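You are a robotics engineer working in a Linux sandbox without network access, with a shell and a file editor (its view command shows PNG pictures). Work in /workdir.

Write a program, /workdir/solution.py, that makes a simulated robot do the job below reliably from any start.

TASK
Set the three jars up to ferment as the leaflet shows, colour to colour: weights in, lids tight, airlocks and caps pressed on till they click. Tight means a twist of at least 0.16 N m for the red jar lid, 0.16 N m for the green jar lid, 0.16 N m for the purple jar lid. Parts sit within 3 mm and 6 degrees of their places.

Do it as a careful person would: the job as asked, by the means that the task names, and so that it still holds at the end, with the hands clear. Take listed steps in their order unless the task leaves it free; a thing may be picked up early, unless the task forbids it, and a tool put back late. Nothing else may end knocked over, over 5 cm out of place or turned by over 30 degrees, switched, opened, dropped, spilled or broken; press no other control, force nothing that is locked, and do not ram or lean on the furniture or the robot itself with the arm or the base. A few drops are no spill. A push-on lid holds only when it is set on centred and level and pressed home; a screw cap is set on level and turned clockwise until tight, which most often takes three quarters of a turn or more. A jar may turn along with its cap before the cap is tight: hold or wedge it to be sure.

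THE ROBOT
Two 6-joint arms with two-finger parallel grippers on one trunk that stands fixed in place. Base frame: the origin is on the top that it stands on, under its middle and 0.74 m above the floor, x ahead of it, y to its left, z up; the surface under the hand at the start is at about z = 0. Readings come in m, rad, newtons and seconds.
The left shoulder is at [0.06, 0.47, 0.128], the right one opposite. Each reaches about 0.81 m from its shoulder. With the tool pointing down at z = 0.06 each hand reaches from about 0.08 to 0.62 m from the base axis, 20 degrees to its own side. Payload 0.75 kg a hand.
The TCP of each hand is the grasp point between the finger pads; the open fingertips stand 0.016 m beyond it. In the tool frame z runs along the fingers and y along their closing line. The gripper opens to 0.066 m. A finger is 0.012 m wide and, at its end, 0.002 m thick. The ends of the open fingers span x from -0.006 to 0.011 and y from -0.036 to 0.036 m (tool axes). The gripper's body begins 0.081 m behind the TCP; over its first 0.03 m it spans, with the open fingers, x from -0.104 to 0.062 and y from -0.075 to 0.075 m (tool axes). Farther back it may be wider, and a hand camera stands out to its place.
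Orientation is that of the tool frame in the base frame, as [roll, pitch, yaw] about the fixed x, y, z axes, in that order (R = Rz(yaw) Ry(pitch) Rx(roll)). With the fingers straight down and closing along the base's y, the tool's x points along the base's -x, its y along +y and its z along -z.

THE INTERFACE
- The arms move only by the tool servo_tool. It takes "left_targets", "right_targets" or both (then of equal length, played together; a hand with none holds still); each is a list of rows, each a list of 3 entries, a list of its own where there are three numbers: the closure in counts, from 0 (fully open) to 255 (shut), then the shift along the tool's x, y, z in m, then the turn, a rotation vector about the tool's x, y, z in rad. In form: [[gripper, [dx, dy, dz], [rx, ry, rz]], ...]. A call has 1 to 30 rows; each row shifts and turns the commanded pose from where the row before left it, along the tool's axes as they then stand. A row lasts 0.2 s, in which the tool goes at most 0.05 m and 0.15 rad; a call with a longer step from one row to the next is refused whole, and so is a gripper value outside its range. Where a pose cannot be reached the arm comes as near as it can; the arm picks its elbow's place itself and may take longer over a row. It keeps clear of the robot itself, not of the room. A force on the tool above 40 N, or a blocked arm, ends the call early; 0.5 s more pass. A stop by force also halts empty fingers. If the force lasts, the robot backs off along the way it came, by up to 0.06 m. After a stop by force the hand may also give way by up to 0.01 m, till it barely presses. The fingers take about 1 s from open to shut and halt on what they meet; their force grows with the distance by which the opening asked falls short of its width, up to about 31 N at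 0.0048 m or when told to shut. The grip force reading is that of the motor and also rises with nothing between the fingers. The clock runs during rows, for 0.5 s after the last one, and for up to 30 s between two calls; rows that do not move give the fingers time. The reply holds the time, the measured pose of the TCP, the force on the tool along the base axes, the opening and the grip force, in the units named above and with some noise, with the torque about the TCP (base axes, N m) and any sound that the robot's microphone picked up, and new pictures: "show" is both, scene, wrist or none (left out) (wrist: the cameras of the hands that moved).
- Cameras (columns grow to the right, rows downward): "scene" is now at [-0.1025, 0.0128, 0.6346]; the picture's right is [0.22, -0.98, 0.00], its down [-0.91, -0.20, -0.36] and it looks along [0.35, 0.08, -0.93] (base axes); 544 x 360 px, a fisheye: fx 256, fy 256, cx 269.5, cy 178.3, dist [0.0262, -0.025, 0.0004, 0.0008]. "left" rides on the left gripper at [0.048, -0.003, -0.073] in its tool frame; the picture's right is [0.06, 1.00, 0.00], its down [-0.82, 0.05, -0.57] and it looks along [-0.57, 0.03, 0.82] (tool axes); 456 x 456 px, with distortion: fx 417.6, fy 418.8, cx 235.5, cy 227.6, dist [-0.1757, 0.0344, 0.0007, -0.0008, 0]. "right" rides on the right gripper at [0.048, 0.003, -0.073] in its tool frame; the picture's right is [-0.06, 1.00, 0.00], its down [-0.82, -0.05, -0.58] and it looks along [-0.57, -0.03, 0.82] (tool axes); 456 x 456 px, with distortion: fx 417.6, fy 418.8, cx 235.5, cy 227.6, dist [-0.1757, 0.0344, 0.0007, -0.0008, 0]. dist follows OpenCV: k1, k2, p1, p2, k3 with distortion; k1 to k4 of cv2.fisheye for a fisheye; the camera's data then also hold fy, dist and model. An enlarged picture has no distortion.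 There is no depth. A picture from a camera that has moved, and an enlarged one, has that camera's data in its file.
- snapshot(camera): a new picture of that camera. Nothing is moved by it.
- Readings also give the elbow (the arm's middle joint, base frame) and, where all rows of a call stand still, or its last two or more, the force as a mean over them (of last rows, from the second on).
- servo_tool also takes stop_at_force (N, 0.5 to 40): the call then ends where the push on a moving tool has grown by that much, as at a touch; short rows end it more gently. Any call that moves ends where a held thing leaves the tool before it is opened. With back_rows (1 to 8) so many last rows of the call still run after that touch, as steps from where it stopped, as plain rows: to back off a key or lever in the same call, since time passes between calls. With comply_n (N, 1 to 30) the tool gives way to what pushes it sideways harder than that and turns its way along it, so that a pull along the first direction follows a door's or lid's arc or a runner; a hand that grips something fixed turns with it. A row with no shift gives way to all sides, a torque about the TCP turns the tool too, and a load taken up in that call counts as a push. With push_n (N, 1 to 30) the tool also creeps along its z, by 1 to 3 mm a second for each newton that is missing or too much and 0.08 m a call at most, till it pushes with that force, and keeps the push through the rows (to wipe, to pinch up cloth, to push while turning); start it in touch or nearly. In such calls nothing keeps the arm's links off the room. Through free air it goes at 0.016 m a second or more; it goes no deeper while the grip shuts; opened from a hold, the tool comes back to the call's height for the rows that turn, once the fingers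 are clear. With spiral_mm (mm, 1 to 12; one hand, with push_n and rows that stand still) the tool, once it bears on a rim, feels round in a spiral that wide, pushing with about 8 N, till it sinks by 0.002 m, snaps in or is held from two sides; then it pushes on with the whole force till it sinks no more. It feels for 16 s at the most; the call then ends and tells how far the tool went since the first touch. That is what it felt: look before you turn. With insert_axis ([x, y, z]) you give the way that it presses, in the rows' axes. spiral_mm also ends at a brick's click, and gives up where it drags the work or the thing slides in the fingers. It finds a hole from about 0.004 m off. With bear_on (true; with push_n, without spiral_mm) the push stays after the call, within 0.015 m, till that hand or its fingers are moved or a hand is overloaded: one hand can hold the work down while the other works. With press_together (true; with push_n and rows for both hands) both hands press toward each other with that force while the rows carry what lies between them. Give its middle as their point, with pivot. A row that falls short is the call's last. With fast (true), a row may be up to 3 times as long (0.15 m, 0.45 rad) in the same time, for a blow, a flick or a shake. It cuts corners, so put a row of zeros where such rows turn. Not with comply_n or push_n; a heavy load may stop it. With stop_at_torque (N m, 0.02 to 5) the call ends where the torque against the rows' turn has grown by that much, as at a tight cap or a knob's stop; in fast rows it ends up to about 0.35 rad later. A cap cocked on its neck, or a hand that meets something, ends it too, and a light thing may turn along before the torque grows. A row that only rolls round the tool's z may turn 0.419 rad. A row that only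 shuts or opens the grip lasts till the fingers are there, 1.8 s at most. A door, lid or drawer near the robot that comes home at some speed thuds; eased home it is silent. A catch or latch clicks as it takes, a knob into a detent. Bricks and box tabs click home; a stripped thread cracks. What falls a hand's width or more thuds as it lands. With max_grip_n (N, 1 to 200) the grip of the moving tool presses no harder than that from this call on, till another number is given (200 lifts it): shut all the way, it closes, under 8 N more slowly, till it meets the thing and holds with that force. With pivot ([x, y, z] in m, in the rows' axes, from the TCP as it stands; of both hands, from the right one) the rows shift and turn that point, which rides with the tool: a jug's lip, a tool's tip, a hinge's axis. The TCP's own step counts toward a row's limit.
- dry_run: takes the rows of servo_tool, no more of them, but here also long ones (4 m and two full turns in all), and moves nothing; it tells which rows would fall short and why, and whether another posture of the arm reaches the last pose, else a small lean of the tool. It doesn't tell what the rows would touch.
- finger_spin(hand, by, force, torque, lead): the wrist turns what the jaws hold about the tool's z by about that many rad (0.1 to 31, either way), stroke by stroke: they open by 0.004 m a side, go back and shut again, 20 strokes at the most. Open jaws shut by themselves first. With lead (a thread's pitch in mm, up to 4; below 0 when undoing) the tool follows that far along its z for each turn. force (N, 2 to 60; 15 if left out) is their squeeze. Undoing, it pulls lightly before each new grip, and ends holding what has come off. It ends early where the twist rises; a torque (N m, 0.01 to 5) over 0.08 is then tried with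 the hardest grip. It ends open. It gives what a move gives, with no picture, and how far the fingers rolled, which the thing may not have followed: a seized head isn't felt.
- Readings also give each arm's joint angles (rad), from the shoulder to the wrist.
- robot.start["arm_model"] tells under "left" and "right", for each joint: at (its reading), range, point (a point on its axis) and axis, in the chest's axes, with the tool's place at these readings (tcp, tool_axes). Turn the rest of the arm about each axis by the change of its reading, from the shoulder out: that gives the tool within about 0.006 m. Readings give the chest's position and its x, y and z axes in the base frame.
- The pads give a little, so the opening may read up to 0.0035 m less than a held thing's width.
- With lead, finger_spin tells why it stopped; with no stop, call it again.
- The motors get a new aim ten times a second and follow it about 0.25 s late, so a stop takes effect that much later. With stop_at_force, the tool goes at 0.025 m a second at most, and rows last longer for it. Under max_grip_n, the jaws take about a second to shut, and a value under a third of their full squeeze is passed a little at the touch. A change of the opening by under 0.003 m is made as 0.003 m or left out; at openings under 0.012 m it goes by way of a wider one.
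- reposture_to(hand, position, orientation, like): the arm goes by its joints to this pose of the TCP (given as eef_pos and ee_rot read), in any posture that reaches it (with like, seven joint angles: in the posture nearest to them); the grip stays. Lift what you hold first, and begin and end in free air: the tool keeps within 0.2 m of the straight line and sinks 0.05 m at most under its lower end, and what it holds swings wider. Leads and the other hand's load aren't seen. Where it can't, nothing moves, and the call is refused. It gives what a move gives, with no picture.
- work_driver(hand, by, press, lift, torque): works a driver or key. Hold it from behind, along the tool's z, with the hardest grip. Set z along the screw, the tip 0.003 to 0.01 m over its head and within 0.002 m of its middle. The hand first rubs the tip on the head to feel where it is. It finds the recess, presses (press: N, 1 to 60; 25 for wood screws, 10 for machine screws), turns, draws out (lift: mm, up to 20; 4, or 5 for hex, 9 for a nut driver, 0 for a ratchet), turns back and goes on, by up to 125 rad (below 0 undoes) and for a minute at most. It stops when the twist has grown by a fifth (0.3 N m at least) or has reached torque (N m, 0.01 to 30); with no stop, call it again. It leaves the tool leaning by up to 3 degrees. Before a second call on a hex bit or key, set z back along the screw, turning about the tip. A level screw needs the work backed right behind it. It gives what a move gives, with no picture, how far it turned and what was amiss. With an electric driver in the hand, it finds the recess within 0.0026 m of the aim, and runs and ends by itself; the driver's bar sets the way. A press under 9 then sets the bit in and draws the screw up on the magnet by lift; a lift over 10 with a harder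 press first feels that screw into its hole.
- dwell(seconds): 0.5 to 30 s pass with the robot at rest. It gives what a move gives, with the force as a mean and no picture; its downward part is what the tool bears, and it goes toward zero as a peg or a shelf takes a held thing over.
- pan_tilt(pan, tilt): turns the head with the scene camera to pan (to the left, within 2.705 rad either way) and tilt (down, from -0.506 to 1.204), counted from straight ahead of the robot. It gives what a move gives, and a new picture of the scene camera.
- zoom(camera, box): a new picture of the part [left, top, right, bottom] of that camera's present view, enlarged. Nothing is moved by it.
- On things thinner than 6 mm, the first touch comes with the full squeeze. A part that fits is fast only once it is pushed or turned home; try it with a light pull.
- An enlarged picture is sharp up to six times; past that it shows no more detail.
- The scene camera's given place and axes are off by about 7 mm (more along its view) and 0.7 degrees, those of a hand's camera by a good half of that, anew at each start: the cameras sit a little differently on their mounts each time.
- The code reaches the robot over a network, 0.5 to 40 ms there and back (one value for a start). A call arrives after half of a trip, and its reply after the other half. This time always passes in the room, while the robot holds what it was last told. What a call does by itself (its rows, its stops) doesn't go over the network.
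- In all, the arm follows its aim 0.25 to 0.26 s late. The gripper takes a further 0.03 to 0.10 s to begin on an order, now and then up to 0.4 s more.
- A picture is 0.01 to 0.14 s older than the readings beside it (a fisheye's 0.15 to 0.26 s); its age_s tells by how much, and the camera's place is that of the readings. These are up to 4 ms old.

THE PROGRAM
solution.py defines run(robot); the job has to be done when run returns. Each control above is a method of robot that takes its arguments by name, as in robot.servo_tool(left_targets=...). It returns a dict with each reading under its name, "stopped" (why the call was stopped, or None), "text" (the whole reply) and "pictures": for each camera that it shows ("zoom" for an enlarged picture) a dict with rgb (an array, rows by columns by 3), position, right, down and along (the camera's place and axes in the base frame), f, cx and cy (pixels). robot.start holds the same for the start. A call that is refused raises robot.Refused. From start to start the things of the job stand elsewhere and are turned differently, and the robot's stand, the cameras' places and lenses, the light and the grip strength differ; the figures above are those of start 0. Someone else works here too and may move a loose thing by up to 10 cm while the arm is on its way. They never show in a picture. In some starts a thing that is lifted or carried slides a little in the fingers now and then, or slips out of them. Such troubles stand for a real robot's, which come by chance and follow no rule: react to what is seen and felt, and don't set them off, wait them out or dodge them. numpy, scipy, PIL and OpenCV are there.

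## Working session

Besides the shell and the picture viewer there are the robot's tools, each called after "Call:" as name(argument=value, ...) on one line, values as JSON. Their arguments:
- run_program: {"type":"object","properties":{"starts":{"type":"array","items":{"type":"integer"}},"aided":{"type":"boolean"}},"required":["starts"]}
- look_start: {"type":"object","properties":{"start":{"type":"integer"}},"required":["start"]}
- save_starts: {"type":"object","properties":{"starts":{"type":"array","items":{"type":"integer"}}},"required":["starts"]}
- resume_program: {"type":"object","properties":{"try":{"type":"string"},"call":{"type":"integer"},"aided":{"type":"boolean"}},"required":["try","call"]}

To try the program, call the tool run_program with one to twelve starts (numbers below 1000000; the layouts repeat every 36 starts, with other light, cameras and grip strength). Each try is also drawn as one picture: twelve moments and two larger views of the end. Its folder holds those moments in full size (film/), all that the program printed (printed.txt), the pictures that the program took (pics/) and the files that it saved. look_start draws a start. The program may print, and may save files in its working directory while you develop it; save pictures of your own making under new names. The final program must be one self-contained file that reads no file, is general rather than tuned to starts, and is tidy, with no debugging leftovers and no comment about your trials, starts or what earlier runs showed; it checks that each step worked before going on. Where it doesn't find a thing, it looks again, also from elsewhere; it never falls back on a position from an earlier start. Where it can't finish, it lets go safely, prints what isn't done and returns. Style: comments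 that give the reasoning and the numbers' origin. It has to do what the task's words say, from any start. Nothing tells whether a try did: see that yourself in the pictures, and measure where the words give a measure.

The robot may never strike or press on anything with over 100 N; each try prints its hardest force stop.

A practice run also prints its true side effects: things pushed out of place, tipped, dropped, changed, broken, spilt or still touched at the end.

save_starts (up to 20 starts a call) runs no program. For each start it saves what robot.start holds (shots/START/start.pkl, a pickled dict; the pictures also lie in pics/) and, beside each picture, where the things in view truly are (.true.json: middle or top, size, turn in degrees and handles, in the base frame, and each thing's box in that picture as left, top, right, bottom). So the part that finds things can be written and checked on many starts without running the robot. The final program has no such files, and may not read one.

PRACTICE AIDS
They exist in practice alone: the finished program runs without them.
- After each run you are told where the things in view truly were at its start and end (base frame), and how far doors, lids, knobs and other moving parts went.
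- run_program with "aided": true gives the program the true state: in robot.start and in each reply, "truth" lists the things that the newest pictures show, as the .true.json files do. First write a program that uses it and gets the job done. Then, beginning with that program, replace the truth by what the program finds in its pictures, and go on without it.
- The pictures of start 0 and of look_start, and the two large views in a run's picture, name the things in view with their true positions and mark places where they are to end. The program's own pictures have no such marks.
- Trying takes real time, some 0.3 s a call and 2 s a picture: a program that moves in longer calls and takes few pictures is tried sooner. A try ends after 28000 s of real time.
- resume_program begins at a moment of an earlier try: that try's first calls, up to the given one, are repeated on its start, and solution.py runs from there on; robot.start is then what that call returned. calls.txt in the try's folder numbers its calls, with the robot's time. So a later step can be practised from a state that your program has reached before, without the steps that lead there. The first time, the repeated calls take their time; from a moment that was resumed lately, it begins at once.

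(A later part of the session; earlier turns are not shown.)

```bash
cd /workdir && cat src/a_geometry.py src/b_view.py src/c_shapes.py
```

```text
import copy
import itertools

import cv2
import numpy as np
from scipy.spatial.transform import Rotation

MM = 0.001
DEG = np.pi / 180
EX, EY, EZ = np.eye(3)


class Trouble(Exception):
    """A step did not go as planned; the caller looks again and retries."""


class Stopped(Trouble):
    """A move ended early, on a force or because the part left the fingers."""


class Lost(Trouble):
    """A part is not where it was thought to be."""


# ---------------------------------------------------------------- geometry
# A pose is a 4 x 4 matrix. Lengths are in m and angles in rad.

def unit(v):
    return v / (np.linalg.norm(v, axis=-1, keepdims=True) + 1e-12)


def frame(position=(0, 0, 0), axes=np.eye(3)):
    pose = np.eye(4)
    pose[:3, :3], pose[:3, 3] = axes, position
    return pose


def shift(x=0.0, y=0.0, z=0.0):
    return frame((x, y, z))


def rotation(vector):
    return cv2.Rodrigues(np.array(vector, float))[0]


def rotvec(axes):
    return Rotation.from_matrix(axes[:3, :3]).as_rotvec()


def turn_y(angle):
    c, s = np.cos(angle), np.sin(angle)
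    return np.array([[c, 0, s, 0], [0, 1, 0, 0], [-s, 0, c, 0], [0, 0, 0, 1]])


def turn_z(angle):
    c, s = np.cos(angle), np.sin(angle)
    return np.array([[c, -s, 0, 0], [s, c, 0, 0], [0, 0, 1, 0], [0, 0, 0, 1]])


def inverse(pose):
    return frame(-pose[:3, 3] @ pose[:3, :3], pose[:3, :3].T)


def apply(pose, points):
    return np.asarray(points) @ pose[:3, :3].T + pose[:3, 3]


def nudged(pose, step):
    """The pose shifted by step[:3] and turned about its own origin by step[3:]."""
    return frame(pose[:3, 3] + step[:3], rotation(step[3:]) @ pose[:3, :3])


def difference(goal, pose):
    """The step with which nudged() takes pose to goal."""
    return np.r_[goal[:3, 3] - pose[:3, 3], rotvec(goal[:3, :3] @ pose[:3, :3].T)]


def angle_between(a, b):
    return np.arccos(np.clip(unit(a) @ unit(b), -1, 1))


def grid(*axes):
    return np.stack(np.meshgrid(*axes, indexing='ij'), -1).reshape(-1, len(axes))


def solve(residuals, x, mean, spread, scale, rounds=4):
    """Gauss-Newton with Cauchy weights (scale: the size of a fair residual) and
    a Gaussian prior. Returns the estimate and its covariance."""
    x = np.array(x, float)
    for _ in range(rounds):
        r = residuals(x)
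        J = np.stack([(residuals(x + d) - r) * 1e3 for d in np.diag(spread) * 1e-3], 1)
        weighted = J.T / (scale ** 2 + r ** 2)
        cover = np.linalg.inv(weighted @ J + np.eye(len(x)))
        x -= spread * (cover @ (weighted @ r + (x - mean) / spread))
    return x, cover * np.outer(spread, spread)


# -------------------------------------------------------------- kinematics
# Waist, shoulder, elbow, forearm roll, wrist pitch and wrist roll. The link
# lengths and the joints' ranges (less a margin) are those of the arm model.

SHOULDER = {'left': np.array([0.06, 0.47, 0.128]), 'right': np.array([0.06, -0.47, 0.128])}
UPPER_ARM, ELBOW_OFFSET, FOREARM, HAND = 0.30585, 0.19595, 0.3, 0.1997
JOINT_LOW = np.array([-2.9, -1.5, 0.42, -2.88, 0.25, -2.88])
JOINT_HIGH = np.array([2.9, 1.15, 2.95, 2.88, 2.13, 2.88])


def chain(side, q):
    """The tool's pose, and for each joint a point on its axis and the axis."""
    waist = turn_z(q[0])
    elbow = SHOULDER[side] + (waist @ turn_y(q[1] + ELBOW_OFFSET))[:3, 2] * UPPER_ARM
    fore = waist @ turn_y(q[1] + q[2])
    wrist = elbow + fore[:3, 2] * FOREARM
    rolled = fore @ turn_z(q[3])
    tool = rolled @ turn_y(q[4]) @ turn_z(q[5])
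    tool[:3, 3] = wrist + tool[:3, 2] * HAND
    points = np.array([SHOULDER[side], SHOULDER[side], elbow, wrist, wrist, wrist])
    axes = np.array([EZ, waist[:3, 1], waist[:3, 1], fore[:3, 2], rolled[:3, 1], tool[:3, 2]])
    return tool, points, axes


def forward(side, q):
    return chain(side, q)[0]


def jacobian(side, q):
    tool, points, axes = chain(side, q)
    return np.vstack([np.cross(axes, tool[:3, 3] - points).T, axes.T])


def backward(side, tool):
    """Joint angles for a tool pose (elbow up, wrist bent down), or None."""
    wrist = tool[:3, 3] - tool[:3, 2] * HAND - SHOULDER[side]
    waist, out, far = np.arctan2(wrist[1], wrist[0]), np.hypot(wrist[0], wrist[1]), np.linalg.norm(wrist)
    if not 0.05 < far < UPPER_ARM + FOREARM:
        return None
    upper = np.arctan2(out, wrist[2]) - np.arccos((UPPER_ARM ** 2 + far ** 2 - FOREARM ** 2) / (2 * UPPER_ARM * far))
    fore = np.arctan2(out - UPPER_ARM * np.sin(upper), wrist[2] - UPPER_ARM * np.cos(upper))
    W = (turn_z(waist) @ turn_y(fore)).T @ tool
    return np.array([waist, upper - ELBOW_OFFSET, fore - upper + ELBOW_OFFSET, np.arctan2(W[1, 2], W[0, 2]),
                     np.arccos(np.clip(W[2, 2], -1, 1)), np.arctan2(W[2, 1], -W[2, 0])])


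def in_range(q, slack=0.0):
    return q is not None and (q >= JOINT_LOW - slack).all() and (q <= JOINT_HIGH + slack).all()


def weight_torque(side, q, load=0.0):
    """Torque of the links' weight (rough masses) and of a load at each joint."""
    tool, points, axes = chain(side, q)
    torque = np.zeros(6)
    for mass, centre, joints in ((0.8, 0.3 * points[1] + 0.7 * points[2], 2), (0.7, (points[2] + points[3]) / 2, 3),
                                 (0.9, points[3] + 0.085 * tool[:3, 2], 6), (load, tool[:3, 3], 6)):
        arm = centre - points
        torque[:joints] += 9.81 * mass * (axes[:, 1] * arm[:, 0] - axes[:, 0] * arm[:, 1])[:joints]
    return torque


def read_pose(reply, side):
    return frame(reply[side + '_eef_pos'], Rotation.from_euler('xyz', reply[side + '_ee_rot']).as_matrix())


def read_joints(reply, side):
    """The joint readings, sharpened by the pose reading, which has more digits."""
    q = np.array(reply[side + '_joint angles'])[[0, 1, 3, 4, 5, 6]]
    if side == 'left':
        q = q * [-1, 1, 1, -1, 1, -1]
    weights = np.array([10, 10, 10, 1, 1, 1])
    J = jacobian(side, q) * weights[:, None]
    error = difference(read_pose(reply, side), forward(side, q)) * weights
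    return q + np.linalg.solve(J.T @ J + 0.5 * np.eye(6), J.T @ error)


# ---------------------------------------------------------------- pictures

class View:
    """A picture, balanced so that the white table reads (1, 1, 1), with its camera."""

    def __init__(self, picture, balance=True):
        u, _, vt = np.linalg.svd(np.array([picture['right'], picture['down'], picture['along']], float).T)
        self.pose = frame(picture['position'], u @ vt)
        self.focal = np.array([picture['f'], picture.get('fy', picture['f'])], float)
        self.centre = np.array([picture['cx'], picture['cy']], float)
        self.model, self.dist = picture.get('model'), picture.get('dist')
        rgb = np.asarray(picture['rgb'], np.float32)
        self.rgb = balanced(rgb) if balance else rgb
        self.size = np.array(rgb.shape[1::-1])
        self.hidden = np.zeros(rgb.shape[:2], np.float32)
        self.channels = {}

    @property
    def eye(self):
        return self.pose[:3, 3]

    def lens(self, ray):
        """OpenCV's two lens models, from camera axes to pixels."""
        depth = np.maximum(ray[..., 2], 1e-4)
        x, y, k = ray[..., 0] / depth, ray[..., 1] / depth, self.dist
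        if self.model == 'fisheye':
            r = np.hypot(x, y) + 1e-12
            t = np.arctan(r)
            s = t * (1 + k[0] * t ** 2 + k[1] * t ** 4 + k[2] * t ** 6 + k[3] * t ** 8) / r
            x, y = x * s, y * s
        elif self.model:
            m = np.minimum(x * x + y * y, 1.5)
            s = 1 + m * (k[0] + m * (k[1] + m * k[4]))
            x, y = (x * s + 2 * k[2] * x * y + k[3] * (m + 2 * x * x),
                    y * s + k[2] * (m + 2 * y * y) + 2 * k[3] * x * y)
        return np.stack([x, y], -1) * self.focal + self.centre

    def project(self, points):
        return self.lens((np.asarray(points) - self.eye) @ self.pose[:3, :3])

    def shows(self, pixels):
        inside = ((pixels > 3) & (pixels < self.size - 4)).all(-1)
        return inside & (sample(self.hidden, pixels) < 0.01)

    def channel(self, name):
        if name not in self.channels:
            self.channels[name] = colourness(self.rgb, name).astype(np.float32)
        return self.channels[name]


def balanced(raw):
    """Takes the colour cast from the brighter, nearly grey pixels. Where the table
    is overexposed, the fingers serve instead, which are a little redder than it,
    and a clipped channel is taken to be as bright as the brightest."""
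    pixels = raw[::4, ::4].reshape(-1, 3) + 1
    top = pixels.max(1)
    grey = np.ptp(pixels, axis=1) < 0.25 * top
    table = grey & (top >= np.percentile(top, 45))
    if not table.any():
        return raw / np.float32(200)
    usable, tint = table & (top < 250), np.float32(1)
    if usable.mean() < 0.08 and (grey & (top < 120)).mean() > 0.05:
        usable, tint = grey & (top < 120), np.float32([1.035, 1, 0.985])
    cast = np.median(pixels[usable] / pixels[usable, 1:2], 0) / tint if usable.any() else np.float32(1)
    rgb = raw / cast
    rgb = np.where(raw >= 252, rgb.max(2, keepdims=True), rgb)
    return rgb / (np.median(rgb[::4, ::4].reshape(-1, 3)[table]) + 1)


def colourness(rgb, name):
    """How much each pixel has of a colour, whatever the brightness: 0 for grey."""
    r, g, b = rgb[..., 0], rgb[..., 1], rgb[..., 2]
    top = np.maximum(np.maximum(r, g), b)
    if name == 'dark':
        return -np.log(top + 0.25)
    if name == 'rack':
        return np.clip(np.max([colourness(rgb, n) for n in ('wood', 'red', 'green', 'purple')], 0), 0, 0.3)
    if name == 'glass':
        return (g - r - 3 * np.maximum(g - b - 0.05, 0) - np.maximum(b - g - 0.01, 0)) / (top + 0.08)
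    if name == 'pickles':
        return (g - b - 2 * np.maximum(r - g, 0)) / (top + 0.08)
    if name == 'beets':
        return ((r + b) / 2 - g - np.maximum(np.abs(r - b) - 0.12 * top, 0)) / (top + 0.08)
    if name == 'wood':
        return 2 * np.minimum(r - g, g - b) / (top + 0.08)
    if name == 'red':
        return (np.minimum(r - g, r - b) - np.maximum(g - b, 0)) / (top + 0.08)
    if name == 'green':
        return np.minimum(g - r, g - b) / (top + 0.08)
    return np.minimum(b - g, 2 * (r - g)) / (top + 0.08)


def sample(image, pixels):
    """Bilinear samples; remap takes at most 32767 rows, hence the padded block."""
    flat = pixels.reshape(-1, 2)
    block = np.zeros((len(flat) // 256 + 1, 256, 2), np.float32)
    block.reshape(-1, 2)[:len(flat)] = flat
    values = cv2.remap(image, block, None, cv2.INTER_LINEAR, borderMode=cv2.BORDER_REPLICATE)
    return values.reshape((-1,) + image.shape[2:])[:len(flat)].reshape(pixels.shape[:-1] + image.shape[2:])


def table_map(tiles):
    """Joins enlarged pictures of one camera into the picture that the camera
    would take if it looked straight down: a map of the table, 0.8 mm a pixel."""
    eye, step = np.array(tiles[0]['position']), 0.8 * MM
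    x, y = np.arange(0.84, -0.06, -step), np.arange(0.76, -0.76, -step)
    total, weight = np.zeros((len(x), len(y), 3), np.float32), np.full((len(x), len(y)), 1e-6, np.float32)
    for tile in (View(t, balance=False) for t in tiles):
        K = np.array([[tile.focal[0], 0, tile.centre[0]], [0, tile.focal[1], tile.centre[1]], [0, 0, 1]])
        H = K @ tile.pose[:3, :3].T @ np.array([[0, -step, x[0] - eye[0]], [-step, 0, y[0] - eye[1]], [0, 0, -eye[2]]])
        rim = np.minimum(*[np.minimum(k, n - 1 - k) for k, n in zip(np.indices(tile.size[::-1]), tile.size[::-1])])
        part, share = [cv2.warpPerspective(a, H, (len(y), len(x)), flags=cv2.INTER_LINEAR | cv2.WARP_INVERSE_MAP)
                       for a in (tile.rgb, rim.astype(np.float32) ** 2)]
        total += part * share[..., None]
        weight += share
    view = View(dict(rgb=total / weight[..., None], position=eye, right=-EY, down=-EX, along=-EZ, f=eye[2] / step,
                     cx=(y[0] - eye[1]) / step, cy=(x[0] - eye[0]) / step))
    view.hidden = (weight < 4).astype(np.float32)
    return view


# ------------------------------------------------------------------ shapes
# Each shape tells which edges a camera sees of it: rows of point, tangent,
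# outward normal and whether the edge is part of the outline.

def edge_rows(points, tangents, normals, outline):
    rows = np.empty((len(points), 10))
    rows[:, :3], rows[:, 3:6], rows[:, 6:9], rows[:, 9] = points, tangents, normals, outline
    return rows


class Box:
    def __init__(self, low, high):
        self.low, self.high = np.array(low) * MM, np.array(high) * MM

    def distance(self, points):
        d = np.maximum(self.low - points, points - self.high)
        return np.linalg.norm(np.maximum(d, 0), axis=-1) + np.minimum(d.max(-1), 0)

    def skin(self, step=12 * MM):
        points = grid(*[np.linspace(a, b, int((b - a) / step) + 2) for a, b in zip(self.low, self.high)])
        return points[self.distance(points) > -1e-6]

    def edges(self, eye):
        rows, ends, faces = [], (self.low, self.high), (eye < self.low, eye > self.high)
        for a, i, j in itertools.product(range(3), (0, 1), (0, 1)):
            b, c = (a + 1) % 3, (a + 2) % 3
            if faces[i][b] or faces[j][c]:
                points = np.tile(ends[i] * np.eye(3)[b] + ends[j] * np.eye(3)[c], (int(4 + 150 * (self.high - self.low)[a]), 1))
                points[:, a] = np.linspace(self.low[a] + 4 * MM, self.high[a] - 4 * MM, len(points))
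                normal = (2 * i - 1) * np.eye(3)[b] + (2 * j - 1) * np.eye(3)[c]
                rows.append(edge_rows(points, np.eye(3)[a], unit(normal), faces[i][b] != faces[j][c]))
        return np.vstack(rows)


class Lathe:
    """A round shape about z, from its (radius, height) profile in mm, bottom to top."""

    def __init__(self, *profile):
        self.profile = np.array([(0, profile[0][1]), *profile, (0, profile[-1][1])]) * MM
        self.steps = np.diff(self.profile, axis=0)
        self.normals = unit(self.steps[:, ::-1] * [1, -1])

    def radius(self, z):
        return np.interp(z, self.profile[1:-1, 1], self.profile[1:-1, 0], left=0, right=0)

    def distance(self, points):
        flat = np.stack([np.hypot(points[..., 0], points[..., 1]), points[..., 2]], -1)
        offset = flat[..., None, :] - self.profile[:-1]
        share = np.clip((offset * self.steps).sum(-1) / (self.steps ** 2).sum(-1), 0, 1)
        d = np.linalg.norm(offset - share[..., None] * self.steps, axis=-1).min(-1)
        return np.where(flat[..., 0] < self.radius(flat[..., 1]), -d, d)

    def skin(self):
        around = np.linspace(0, 2 * np.pi, 12, endpoint=False)
        return np.array([(r * np.cos(a), r * np.sin(a), z) for r, z in self.profile[1:-1] for a in around])

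    def edges(self, eye):
        rows, profile, normals = [], self.profile, self.normals
        around = np.linspace(0, 2 * np.pi, 40, endpoint=False)
        out = np.stack([np.cos(around), np.sin(around), 0 * around], 1)
        faces = normals[:, :1] * (out @ eye - profile[:-1, :1]) + normals[:, 1:] * (eye[2] - profile[:-1, 1:]) > 0
        for i in range(1, len(profile) - 1):
            (r, z), normal = profile[i], unit(normals[i - 1] + normals[i])
            convex = normals[i - 1] @ self.steps[i] < 0
            seen = faces[i - 1] | faces[i] if convex else faces[i - 1] & faces[i]
            seen &= np.arange(40) % (1 if r > 10 * MM else 2) == 0
            rows.append(edge_rows(out * r + EZ * z, np.cross(EZ, out), out * normal[0] + EZ * normal[1],
                                  faces[i - 1] != faces[i])[seen])
        for start, step, normal in zip(profile, self.steps, normals):
            if abs(normal[0]) < 0.1:
                continue
            # Where the line of sight grazes this band of the surface.
            cosine = (start[0] - normal[1] * (eye[2] - start[1]) / normal[0]) / (np.hypot(*eye[:2]) + 1e-9)
            count = int(np.linalg.norm(step) / (2.5 * MM))
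            if abs(cosine) < 1 and count:
                band = start + step * (np.arange(count)[:, None] + 0.5) / count
                for a in np.arctan2(eye[1], eye[0]) + np.arccos(cosine) * np.array([1, -1]):
                    plane = np.array([[np.cos(a), np.sin(a), 0], EZ])
                    rows.append(edge_rows(band @ plane, unit(step) @ plane, normal @ plane, True))
        rows = np.vstack(rows)
        # An edge with more of the shape behind it is no part of the outline.
        rows[:, 9] *= ~self.hides(rows[:, :3] + 1.2 * MM * rows[:, 6:9], 2 * rows[:, :3] - eye)
        return rows[~self.hides(rows[:, :3] + 0.4 * MM * rows[:, 6:9], eye)]

    def hides(self, points, eye):
        sight = points[:, None] + unit(eye - points)[:, None] * np.arange(1, 70, 1.5)[:, None] * MM
        return (np.hypot(sight[..., 0], sight[..., 1]) < self.radius(sight[..., 2])).any(1)


def placed(edges, pose):
    return np.c_[apply(pose, edges[:, :3]), edges[:, 3:6] @ pose[:3, :3].T, edges[:, 6:9] @ pose[:3, :3].T, edges[:, 9]]


def across(view, edges):
    """The edges' pixels and the outward direction across them in the picture."""
    pixels = view.project(edges[:, :3])
    normals = unit(view.project(edges[:, :3] + 1e-4 * edges[:, 3:6]) - pixels)[:, ::-1] * [1, -1]
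    outward = view.project(edges[:, :3] + 1e-4 * edges[:, 6:9]) - pixels
    return pixels, normals * np.where((outward * normals).sum(1) < 0, -1, 1)[:, None]


def match_edges(view, edges, reach, channel=None):
    """Seeks each edge within reach pixels across it: as a drop of the named
    channel on the way out, or else as any step of colour. Returns the pixels
    found, the directions of the search and the steps' heights (0: none)."""
    pixels, normals = across(view, edges)
    offsets = np.arange(-reach - 1.5, reach + 1.51, 0.5)
    lines = pixels[:, None] + normals[:, None] * offsets[:, None]
    strips = lines[:, :, None] + (normals[:, ::-1] * [1, -1])[:, None, None] * np.array([[-1], [0], [1]])
    profile = sample(view.channel(channel) if channel else view.rgb, strips).mean(2)
    steps = profile[:, :-4] - profile[:, 4:]
    if not channel:
        steps = np.linalg.norm(steps, axis=-1)
    peak = steps[:, 1:-1].argmax(1) + 1
    before, height, after = (steps[np.arange(len(peak)), peak + k] for k in (-1, 0, 1))
    clear = (height >= before) & (height >= after)
    offset = offsets[peak + 2] + clear * 0.25 * (before - after) / np.minimum(before - 2 * height + after, -1e-9)
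    found = pixels + normals * offset[:, None]
    return found, normals, height * (clear & view.shows(found) & view.shows(pixels))
```

```bash
cd /workdir && cat src/d_arm.py src/e_world.py
```

```text
# ---------------------------------------------------------------- the arms

FULL_OPENING = 0.066
# Spread of the errors of an arm's readings: offsets of the joints, their sag
# per N m, the place of the arm's foot and of the tool, and then the place and
# turn of the camera on its mount.
ARM_SPREAD = np.r_[np.array([1.2, 0.8, 0.8, 3.5, 2, 1.6]) * DEG, np.array([0.06, 0.18, 0.25, 0.35]) * DEG,
                   np.array([16, 10, 4, 1.2, 1.2, 1.4]) * MM]
MOUNT_SPREAD = np.r_[np.array([3, 3, 4.5]) * MM, np.full(3, 0.35 * DEG)]
# A joint stops short of its command by its friction (rad), which grows with its
# load, and it sags under that load (both in rad per N m).
FRICTION = np.array([3.3, 10, 3.5, 2.5, 5, 3.2]) * 1e-3
LOAD_FRICTION = np.array([0, 1.6, 1.5, 4, 2, 0]) * 1e-3
SAG = np.array([0, 3.2, 1.7, 11, 6, 0]) * 1e-3
# How far a joint gives way to a push on the tool, in rad per N m.
GIVE = np.array([23, 3.8, 4.4, 13, 27, 60]) * 1e-3


def counts(opening):
    return int(np.clip(round(255 * (1 - opening / FULL_OPENING)), 0, 255))


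class Arm:
    """One arm. Joint angles are those of the readings; poses are true ones."""

    def __init__(self, robot, side):
        self.robot, self.side = robot, side
        self.error, self.mount = np.zeros(len(ARM_SPREAD)), np.zeros(6)
        self.learnt_lag = np.zeros((2, 6))
        self.grip, self.load = 0, 0.0
        self.held, self.in_hand, self.sounds = None, None, ''
        self.note(robot.start)
        self.command, self.anchored = self.q, False

    def note(self, reply):
        self.reply, self.q, self.opening = reply, read_joints(reply, self.side), reply[self.side + '_width']
        self.sounds += str(reply.get('heard') or '')
        return reply

    def call(self, control, **arguments):
        try:
            return self.note(getattr(self.robot, control)(**arguments))
        except self.robot.Refused as refusal:
            raise Trouble(f'{control} was refused: {refusal}') from refusal

    def offsets(self, q, error):
        return error[:6] + np.r_[0, error[6:10], 0] * weight_torque(self.side, q, self.load)

    def pose(self, q=None, error=None):
        q, error = self.q if q is None else q, self.error if error is None else error
        return shift(*error[10:13]) @ forward(self.side, q + self.offsets(q, error)) @ shift(*error[13:])

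    def joints_for(self, pose, slack=0.0):
        q = backward(self.side, shift(*-self.error[10:13]) @ pose @ shift(*-self.error[13:]))
        if q is not None:
            q = q - self.offsets(q, self.error)
        return q if in_range(q, slack) else None

    def lag(self, q, way):
        """Command less reading at which joints that move this way (-1, 0, 1) stop."""
        learnt = self.learnt_lag[0] * (1 - way) / 2 + self.learnt_lag[1] * (1 + way) / 2
        torque = weight_torque(self.side, q, self.load)
        return (FRICTION + LOAD_FRICTION * np.abs(torque)) * way - SAG * torque + learnt

    def send(self, commands, **options):
        """Plays joint commands as rows of servo_tool."""
        rows, at = [], forward(self.side, self.command)
        for q in commands:
            goal = forward(self.side, q)
            step = difference(goal, at)
            parts = int(max(np.linalg.norm(step[:3]) / 0.048, np.linalg.norm(step[3:]) / 0.145)) + 1
            for pose in [nudged(at, step * k / parts) for k in range(1, parts + 1)]:
                row, at = inverse(at) @ pose, pose
                rows.append([self.grip, row[:3, 3].tolist(), rotvec(row).tolist()])
        self.command = commands[-1]
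        for batch in np.array_split(np.arange(len(rows)), (len(rows) + 29) // 30):
            self.call('servo_tool', **{self.side + '_targets': [rows[i] for i in batch]}, **options)
            if self.reply['stopped'] or 'push_n' in options:
                self.lose_command()
            if self.reply['stopped']:
                raise Stopped(f'the {self.side} arm was stopped: {self.reply["stopped"]}')

    def lose_command(self):
        """A stop, or a call that feels its own way, leaves the command near where the arm stands."""
        self.command, self.anchored = self.q + self.lag(self.q, np.zeros(6)), False

    def follow(self, path, pace=0.025, spin=0.12, learn=True, **options):
        """Goes through a list of joint angles, at most pace m and spin rad a row and
        easing in and out, with each joint's command ahead of it by that joint's lag."""
        path = np.array([self.q, *path])
        poses = [forward(self.side, q) for q in path]
        steps = np.array([difference(b, a) for a, b in zip(poses, poses[1:])])
        cost = np.max([np.linalg.norm(steps[:, :3], axis=1) / pace, np.linalg.norm(steps[:, 3:], axis=1) / spin,
                       np.abs(np.diff(path, axis=0)).max(1) / 0.16], 0)
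        along = np.r_[0, np.cumsum(cost + 1e-6)]
        ease = min(0.3, along[-1] / 3)
        marks = np.r_[0, np.linspace(ease, along[-1] - ease, int(along[-1] - 2 * ease) + 2), along[-1]]
        if np.abs(path[-1] - path[0]).max() < 0.015 and along[-1] < 1:
            marks = along[[0, -1]]
        points = np.array([np.interp(marks, along, joint) for joint in path.T]).T
        way, rest, commands = np.zeros(6), points[0], []
        for q in points[1:]:
            moves = np.abs(q - rest) > 0.0007
            way, rest = np.where(moves, np.sign(q - rest), way), np.where(moves, q, rest)
            commands.append(q + self.lag(q, way))
        self.send(commands, **options)
        if learn and self.anchored:
            self.learn_lag(path[0], path[-1], way)

    def learn_lag(self, start, goal, way):
        """A joint that ended off its goal shows by how much its lag was misjudged."""
        miss = np.clip(goal - self.q, -0.012, 0.012) * np.abs(way)
        self.learnt_lag += 0.7 * miss * np.array([way < 0, way > 0])
        self.learnt_lag = np.clip(self.learnt_lag, -0.02, 0.02)

    def line(self, goal, start=None):
        """Joint angles along the straight line to a pose, or None if it leaves the reach."""
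        start = self.pose() if start is None else start
        step = difference(goal, start)
        parts = int(max(np.linalg.norm(step[:3]) / 0.012, np.linalg.norm(step[3:]) / 0.1)) + 1
        path = [self.joints_for(nudged(start, step * k / parts), 0.06) for k in range(1, parts + 1)]
        if any(q is None for q in path) or np.abs(np.diff(path, axis=0)).max(initial=0) > 1:
            return None
        return path

    def glide(self, goal, pace=0.01, **options):
        path = self.line(goal)
        if path is None:
            raise Trouble(f'the {self.side} arm cannot reach that far')
        self.follow(path, pace, **options)

    def settle(self, goal, across=0.6 * MM, height=1.2 * MM, tries=4):
        """Repeats a small move until the readings say that the tool is there."""
        for _ in range(tries):
            miss = difference(goal, self.pose())
            if np.hypot(*miss[:2]) < across and abs(miss[2]) < height and np.linalg.norm(miss[3:]) < 0.6 * DEG:
                break
            self.glide(goal)

    def bear_down(self, tool, point, force):
        """Stays at a pose and pushes straight down at a point. Each joint is told to go
        on by what it gives under that push, so the soft arm neither leans nor drifts."""
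        q = self.joints_for(tool, 0.06)
        if q is None:
            raise Trouble(f'the {self.side} arm cannot reach that far')
        torque = jacobian(self.side, q).T @ np.r_[-EZ, np.cross(EZ, point - tool[:3, 3])]
        command = q + self.lag(q, np.clip(torque / 0.05, -1, 1)) + GIVE * torque * force
        self.send([(self.command + command) / 2, command, command])

    def ease(self):
        self.send(list(np.linspace(self.command, self.q + self.lag(self.q, np.zeros(6)), 4)[1:]))

    def anchor(self):
        """Rows are relative, so after a stop the command is set anew by a small absolute move."""
        q = self.q + self.lag(self.q, np.zeros(6))
        pose = forward(self.side, q)
        self.call('reposture_to', hand=self.side, position=pose[:3, 3].tolist(),
                  orientation=Rotation.from_matrix(pose[:3, :3]).as_euler('xyz').tolist())
        self.command, self.anchored = q, True

    def set_grip(self, opening, **options):
        self.grip = counts(opening)
        self.send([self.command], **options)

    def view(self):
        """The hand camera's picture, with its true pose and the fingers masked out.
        It comes after a row at rest, since a picture is older than its readings."""
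        self.send([self.command], show='wrist')
        reply = self.reply
        view = View(reply['pictures'][self.side])
        view.q, view.opening = read_joints(reply, self.side), reply[self.side + '_width']
        view.given_mount = inverse(read_pose(reply, self.side)) @ view.pose
        self.locate(view)
        return view

    def locate(self, view):
        view.pose = view.mount = nudged(view.given_mount, self.mount)
        view.hidden = finger_mask(view)
        view.pose = self.pose(view.q) @ view.mount


# The outline of a finger as the hand's camera sees it (tool axes, mm, y counted
# from the pad): the tip's edge, the outer edge and the inner edge.
FINGER_OUTLINE = np.array([[(8, 0, 16), (-1.8, 0, 16)], [(8.26, 1, 16), (15.15, 17.7, -20)],
                           [(-1.8, 0, 16), (-20.2, 5.06, -35)]]) * MM


def finger_edges(opening):
    rows = []
    for (a, b), (low, high, count), normal in zip(FINGER_OUTLINE, ((0.2, 0.8, 6), (0.06, 1, 14), (0.05, 1, 16)),
                                                  ((0, -1, 0), (0.5, 0.5, 1), (0, -1, 0))):
        points = a + (b - a) * np.linspace(low, high, count)[:, None] + EY * opening / 2
        rows.append(edge_rows(points, unit(b - a), normal, True))
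    rows = np.vstack(rows)
    return np.vstack([rows, rows * ([1, -1, 1] * 3 + [1])])


def finger_mask(view):
    """The pixels that the fingers cover; the view's pose is in the tool's frame."""
    mask = np.zeros(view.size[::-1], np.uint8)
    outer, inner = (a + (b - a) * np.linspace(0, 1.25, 12)[:, None] for a, b in FINGER_OUTLINE[1:])
    for sign in (1, -1):
        pixels = view.project((np.vstack([outer[::-1], inner]) + EY * view.opening / 2) * [1, sign, 1])
        far = view.centre[0] + 900 * sign
        pixels = np.vstack([pixels, (pixels[-1, 0], 900), (far, 900), (far, pixels[0, 1])])
        cv2.fillPoly(mask, [np.round(pixels).astype(np.int32)], 1)
    return cv2.dilate(mask, np.ones((7, 7))).astype(np.float32)


# --------------------------------------------------------------- the things
# Sizes in mm. A part's frame is the one in which it ends: z up, origin under its middle.

COLOURS = ('red', 'green', 'purple')
RACK_BODY = Box((-43.7, -150, 0), (43.7, 150, 38))
POCKET_Y = {'red': 0.105, 'green': 0.0, 'purple': -0.105}
LEAFLET_LEAN = 28 * DEG


class Kind:
    """solids: what must not be bumped into. look: the piece that shows in its
    colour. spot: a point that is sure to show in that colour."""

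    def __init__(self, name, solids, look=None, spot=(0, 0, 0)):
        self.name, self.solids, self.look, self.spot = name, solids, look or solids[0], np.array(spot) * MM
        self.skin = np.vstack([solid.skin() for solid in solids])
        self.middle = (self.skin.min(0) + self.skin.max(0)) / 2
        self.extent = np.linalg.norm(self.skin - self.middle, axis=1).max()

    def edges(self, eye):
        rows = self.look.edges(eye)
        if self is AIRLOCK:
            # The cone hides the bell, and has no colour itself when seen through the body.
            bell = AIRLOCK_BELL.edges(eye)
            rows = np.vstack([rows[~AIRLOCK_BODY.hides(rows[:, :3], eye)], bell[~self.look.hides(bell[:, :3], eye)]])
        return rows


RACK = Kind('rack', [RACK_BODY, Box((-13, -176, 0), (13, 176, 7))], spot=(-37, 0, 38))
BLOCK = Kind('block', [Box((-29, -97, 0), (29, 97, 22))], spot=(0, 35, 22))
LEAFLET = Kind('leaflet', [Box((-3, -212, 0), (90, 212, 300))])
# Of a jar, only the vegetables show well.
JAR = Kind('jar', [Box((-28, -28, 0), (28, 28, 85)), Lathe((24, 85), (24, 110))],
           Box((-24, -24, 3), (24, 24, 81)), (0, 0, 35))
WEIGHT = Kind('weight', [Lathe((17, 0), (19, 2), (19, 8), (17, 10), (7, 10), (7, 22), (5.6, 24))], spot=(0, 0, 14))
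LID = Kind('lid', [Lathe((27.6, 0), (27.4, 15), (10, 15), (10, 20))], spot=(-20, 0, 15))
# An airlock shows its stem, collar, neck and cone, and a bell inside its clear body.
AIRLOCK_STEM = Lathe((2, 0), (4, 2.5), (4, 9), (8.6, 9), (8.6, 14), (6.1, 14), (6.1, 26.5), (13.7, 33))
AIRLOCK_BODY = Lathe((13.7, 33.2), (15.8, 35.3), (15.8, 58), (15.8, 81))
AIRLOCK_BELL = Lathe((9, 39), (9, 65), (6.5, 68))
AIRLOCK = Kind('airlock', [AIRLOCK_STEM, AIRLOCK_BODY], spot=(0, 0, 17))
CAP = Kind('cap', [Lathe((18.9, 0), (18.9, 10.5), (15.9, 14))], spot=(0, 0, 14))
# In the leaflet's order.
KINDS = (JAR, WEIGHT, LID, AIRLOCK, CAP)
# The robot's own standing parts: the head's leaning pole and the arms' feet.
POLE = Kind('pole', [Lathe((45, 0), (45, 30), (35, 30), (35, 700))])
FOOT = Kind('foot', [Lathe((105, 0), (105, 60), (70, 80), (70, 170))])


class Thing:
    def __init__(self, kind, colour=None, pose=None):
        self.kind, self.colour, self.pose = kind, colour, pose
        self.done, self.moved, self.score = False, False, 1.0
        self.channel = {JAR: {'green': 'pickles', 'purple': 'beets'}.get(colour, colour), WEIGHT: 'glass'}.get(kind, colour)

    def __str__(self):
        return f'weight for the {self.colour} jar' if self.kind is WEIGHT else f'{self.colour} {self.kind.name}'

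    @property
    def middle(self):
        return apply(self.pose, self.kind.middle)


def hand_points(opening):
    """Points on the gripper (tool axes) and the room that each needs round it."""
    z = np.array([16, 8, 0, -10, -20, -32, -44, -56, -68])
    back, front = np.interp(-z, [-16, 35, 70], [-5, -21, -26]), np.interp(-z, [-16, 20, 70], [10, 17, 22])
    inner, outer = np.interp(-z, [0, 35], [0, 4]), np.interp(-z, [-16, 20, 80], [2.5, 18.5, 42])
    finger = np.vstack([np.c_[x, y, z] for x in (back, (back + front) / 2, front) for y in (inner, outer)])
    finger = finger * MM + EY * opening / 2
    points = np.vstack([finger, finger * [1, -1, 1], HAND_BODY])
    return points, np.where(np.arange(len(points)) < 2 * len(finger), 0, 3 * MM)


# The gripper's body: the fingers' rail, the camera, the bracket opposite to it, the motor.
HAND_BODY = np.vstack([box.skin(0.02) for box in (
    Box((-28, -75, -112), (28, 75, -81)), Box((28, -20, -105), (63, 20, -62)),
    Box((-104, -23, -135), (-28, 23, -81)), Box((-35, -40, -175), (35, 40, -112)))])


class World:
    def __init__(self):
        self.rack, self.block, self.leaflet = Thing(RACK, 'rack'), Thing(BLOCK, 'wood'), Thing(LEAFLET)
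        self.table = np.array([(-0.03, -0.66), (0.7, 0.66)])
        self.parts = [Thing(kind, colour) for kind in KINDS for colour in COLOURS]
        self.fixed = [self.rack, self.block, self.leaflet, Thing(POLE, pose=turn_y(-9 * DEG)),
                      *(Thing(FOOT, pose=shift(*s[:2])) for s in SHOULDER.values())]

    def part(self, kind, colour):
        return next(p for p in self.parts if p.kind is kind and p.colour == colour)

    def distance(self, points, skip=()):
        """From each point to the nearest thing (the table aside), up to 0.09 m."""
        result = np.full(points.shape[:-1], 0.09)
        for thing in self.fixed + self.parts:
            if thing.pose is not None and thing not in skip:
                offset = points - thing.middle
                near = np.einsum('...i,...i', offset, offset) < (thing.kind.extent + 0.09) ** 2
                local = apply(inverse(thing.pose), points[near])
                result[near] = np.min([result[near], *(solid.distance(local) for solid in thing.kind.solids)], 0)
        return result

    def clearance(self, arm, joints, opening, carried=None, skip=(), table=0.0):
        """The least room round the arm, its hand and the points that it carries,
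        for each set of joint angles. Fingers and load count the table as lying
        that much lower, since they have to work right on it."""
        points, room = hand_points(opening)
        if carried is not None:
            points, room = np.vstack([points, carried]), np.r_[room, np.zeros(len(carried))]
        cloud = []
        for q in joints:
            tool, (_, _, elbow, wrist, _, _), _ = chain(arm.side, q + arm.error[:6])
            links = np.vstack([np.linspace(elbow, wrist, 9), wrist + 0.03 * tool[:3, 2]])
            cloud.append(np.vstack([apply(tool, points), links]) + arm.error[10:13])
        cloud, room = np.array(cloud), np.r_[room, np.full(10, 0.042)]
        return (np.minimum(self.distance(cloud, skip), cloud[..., 2] + table * (room == 0)) - room).min(1)
```

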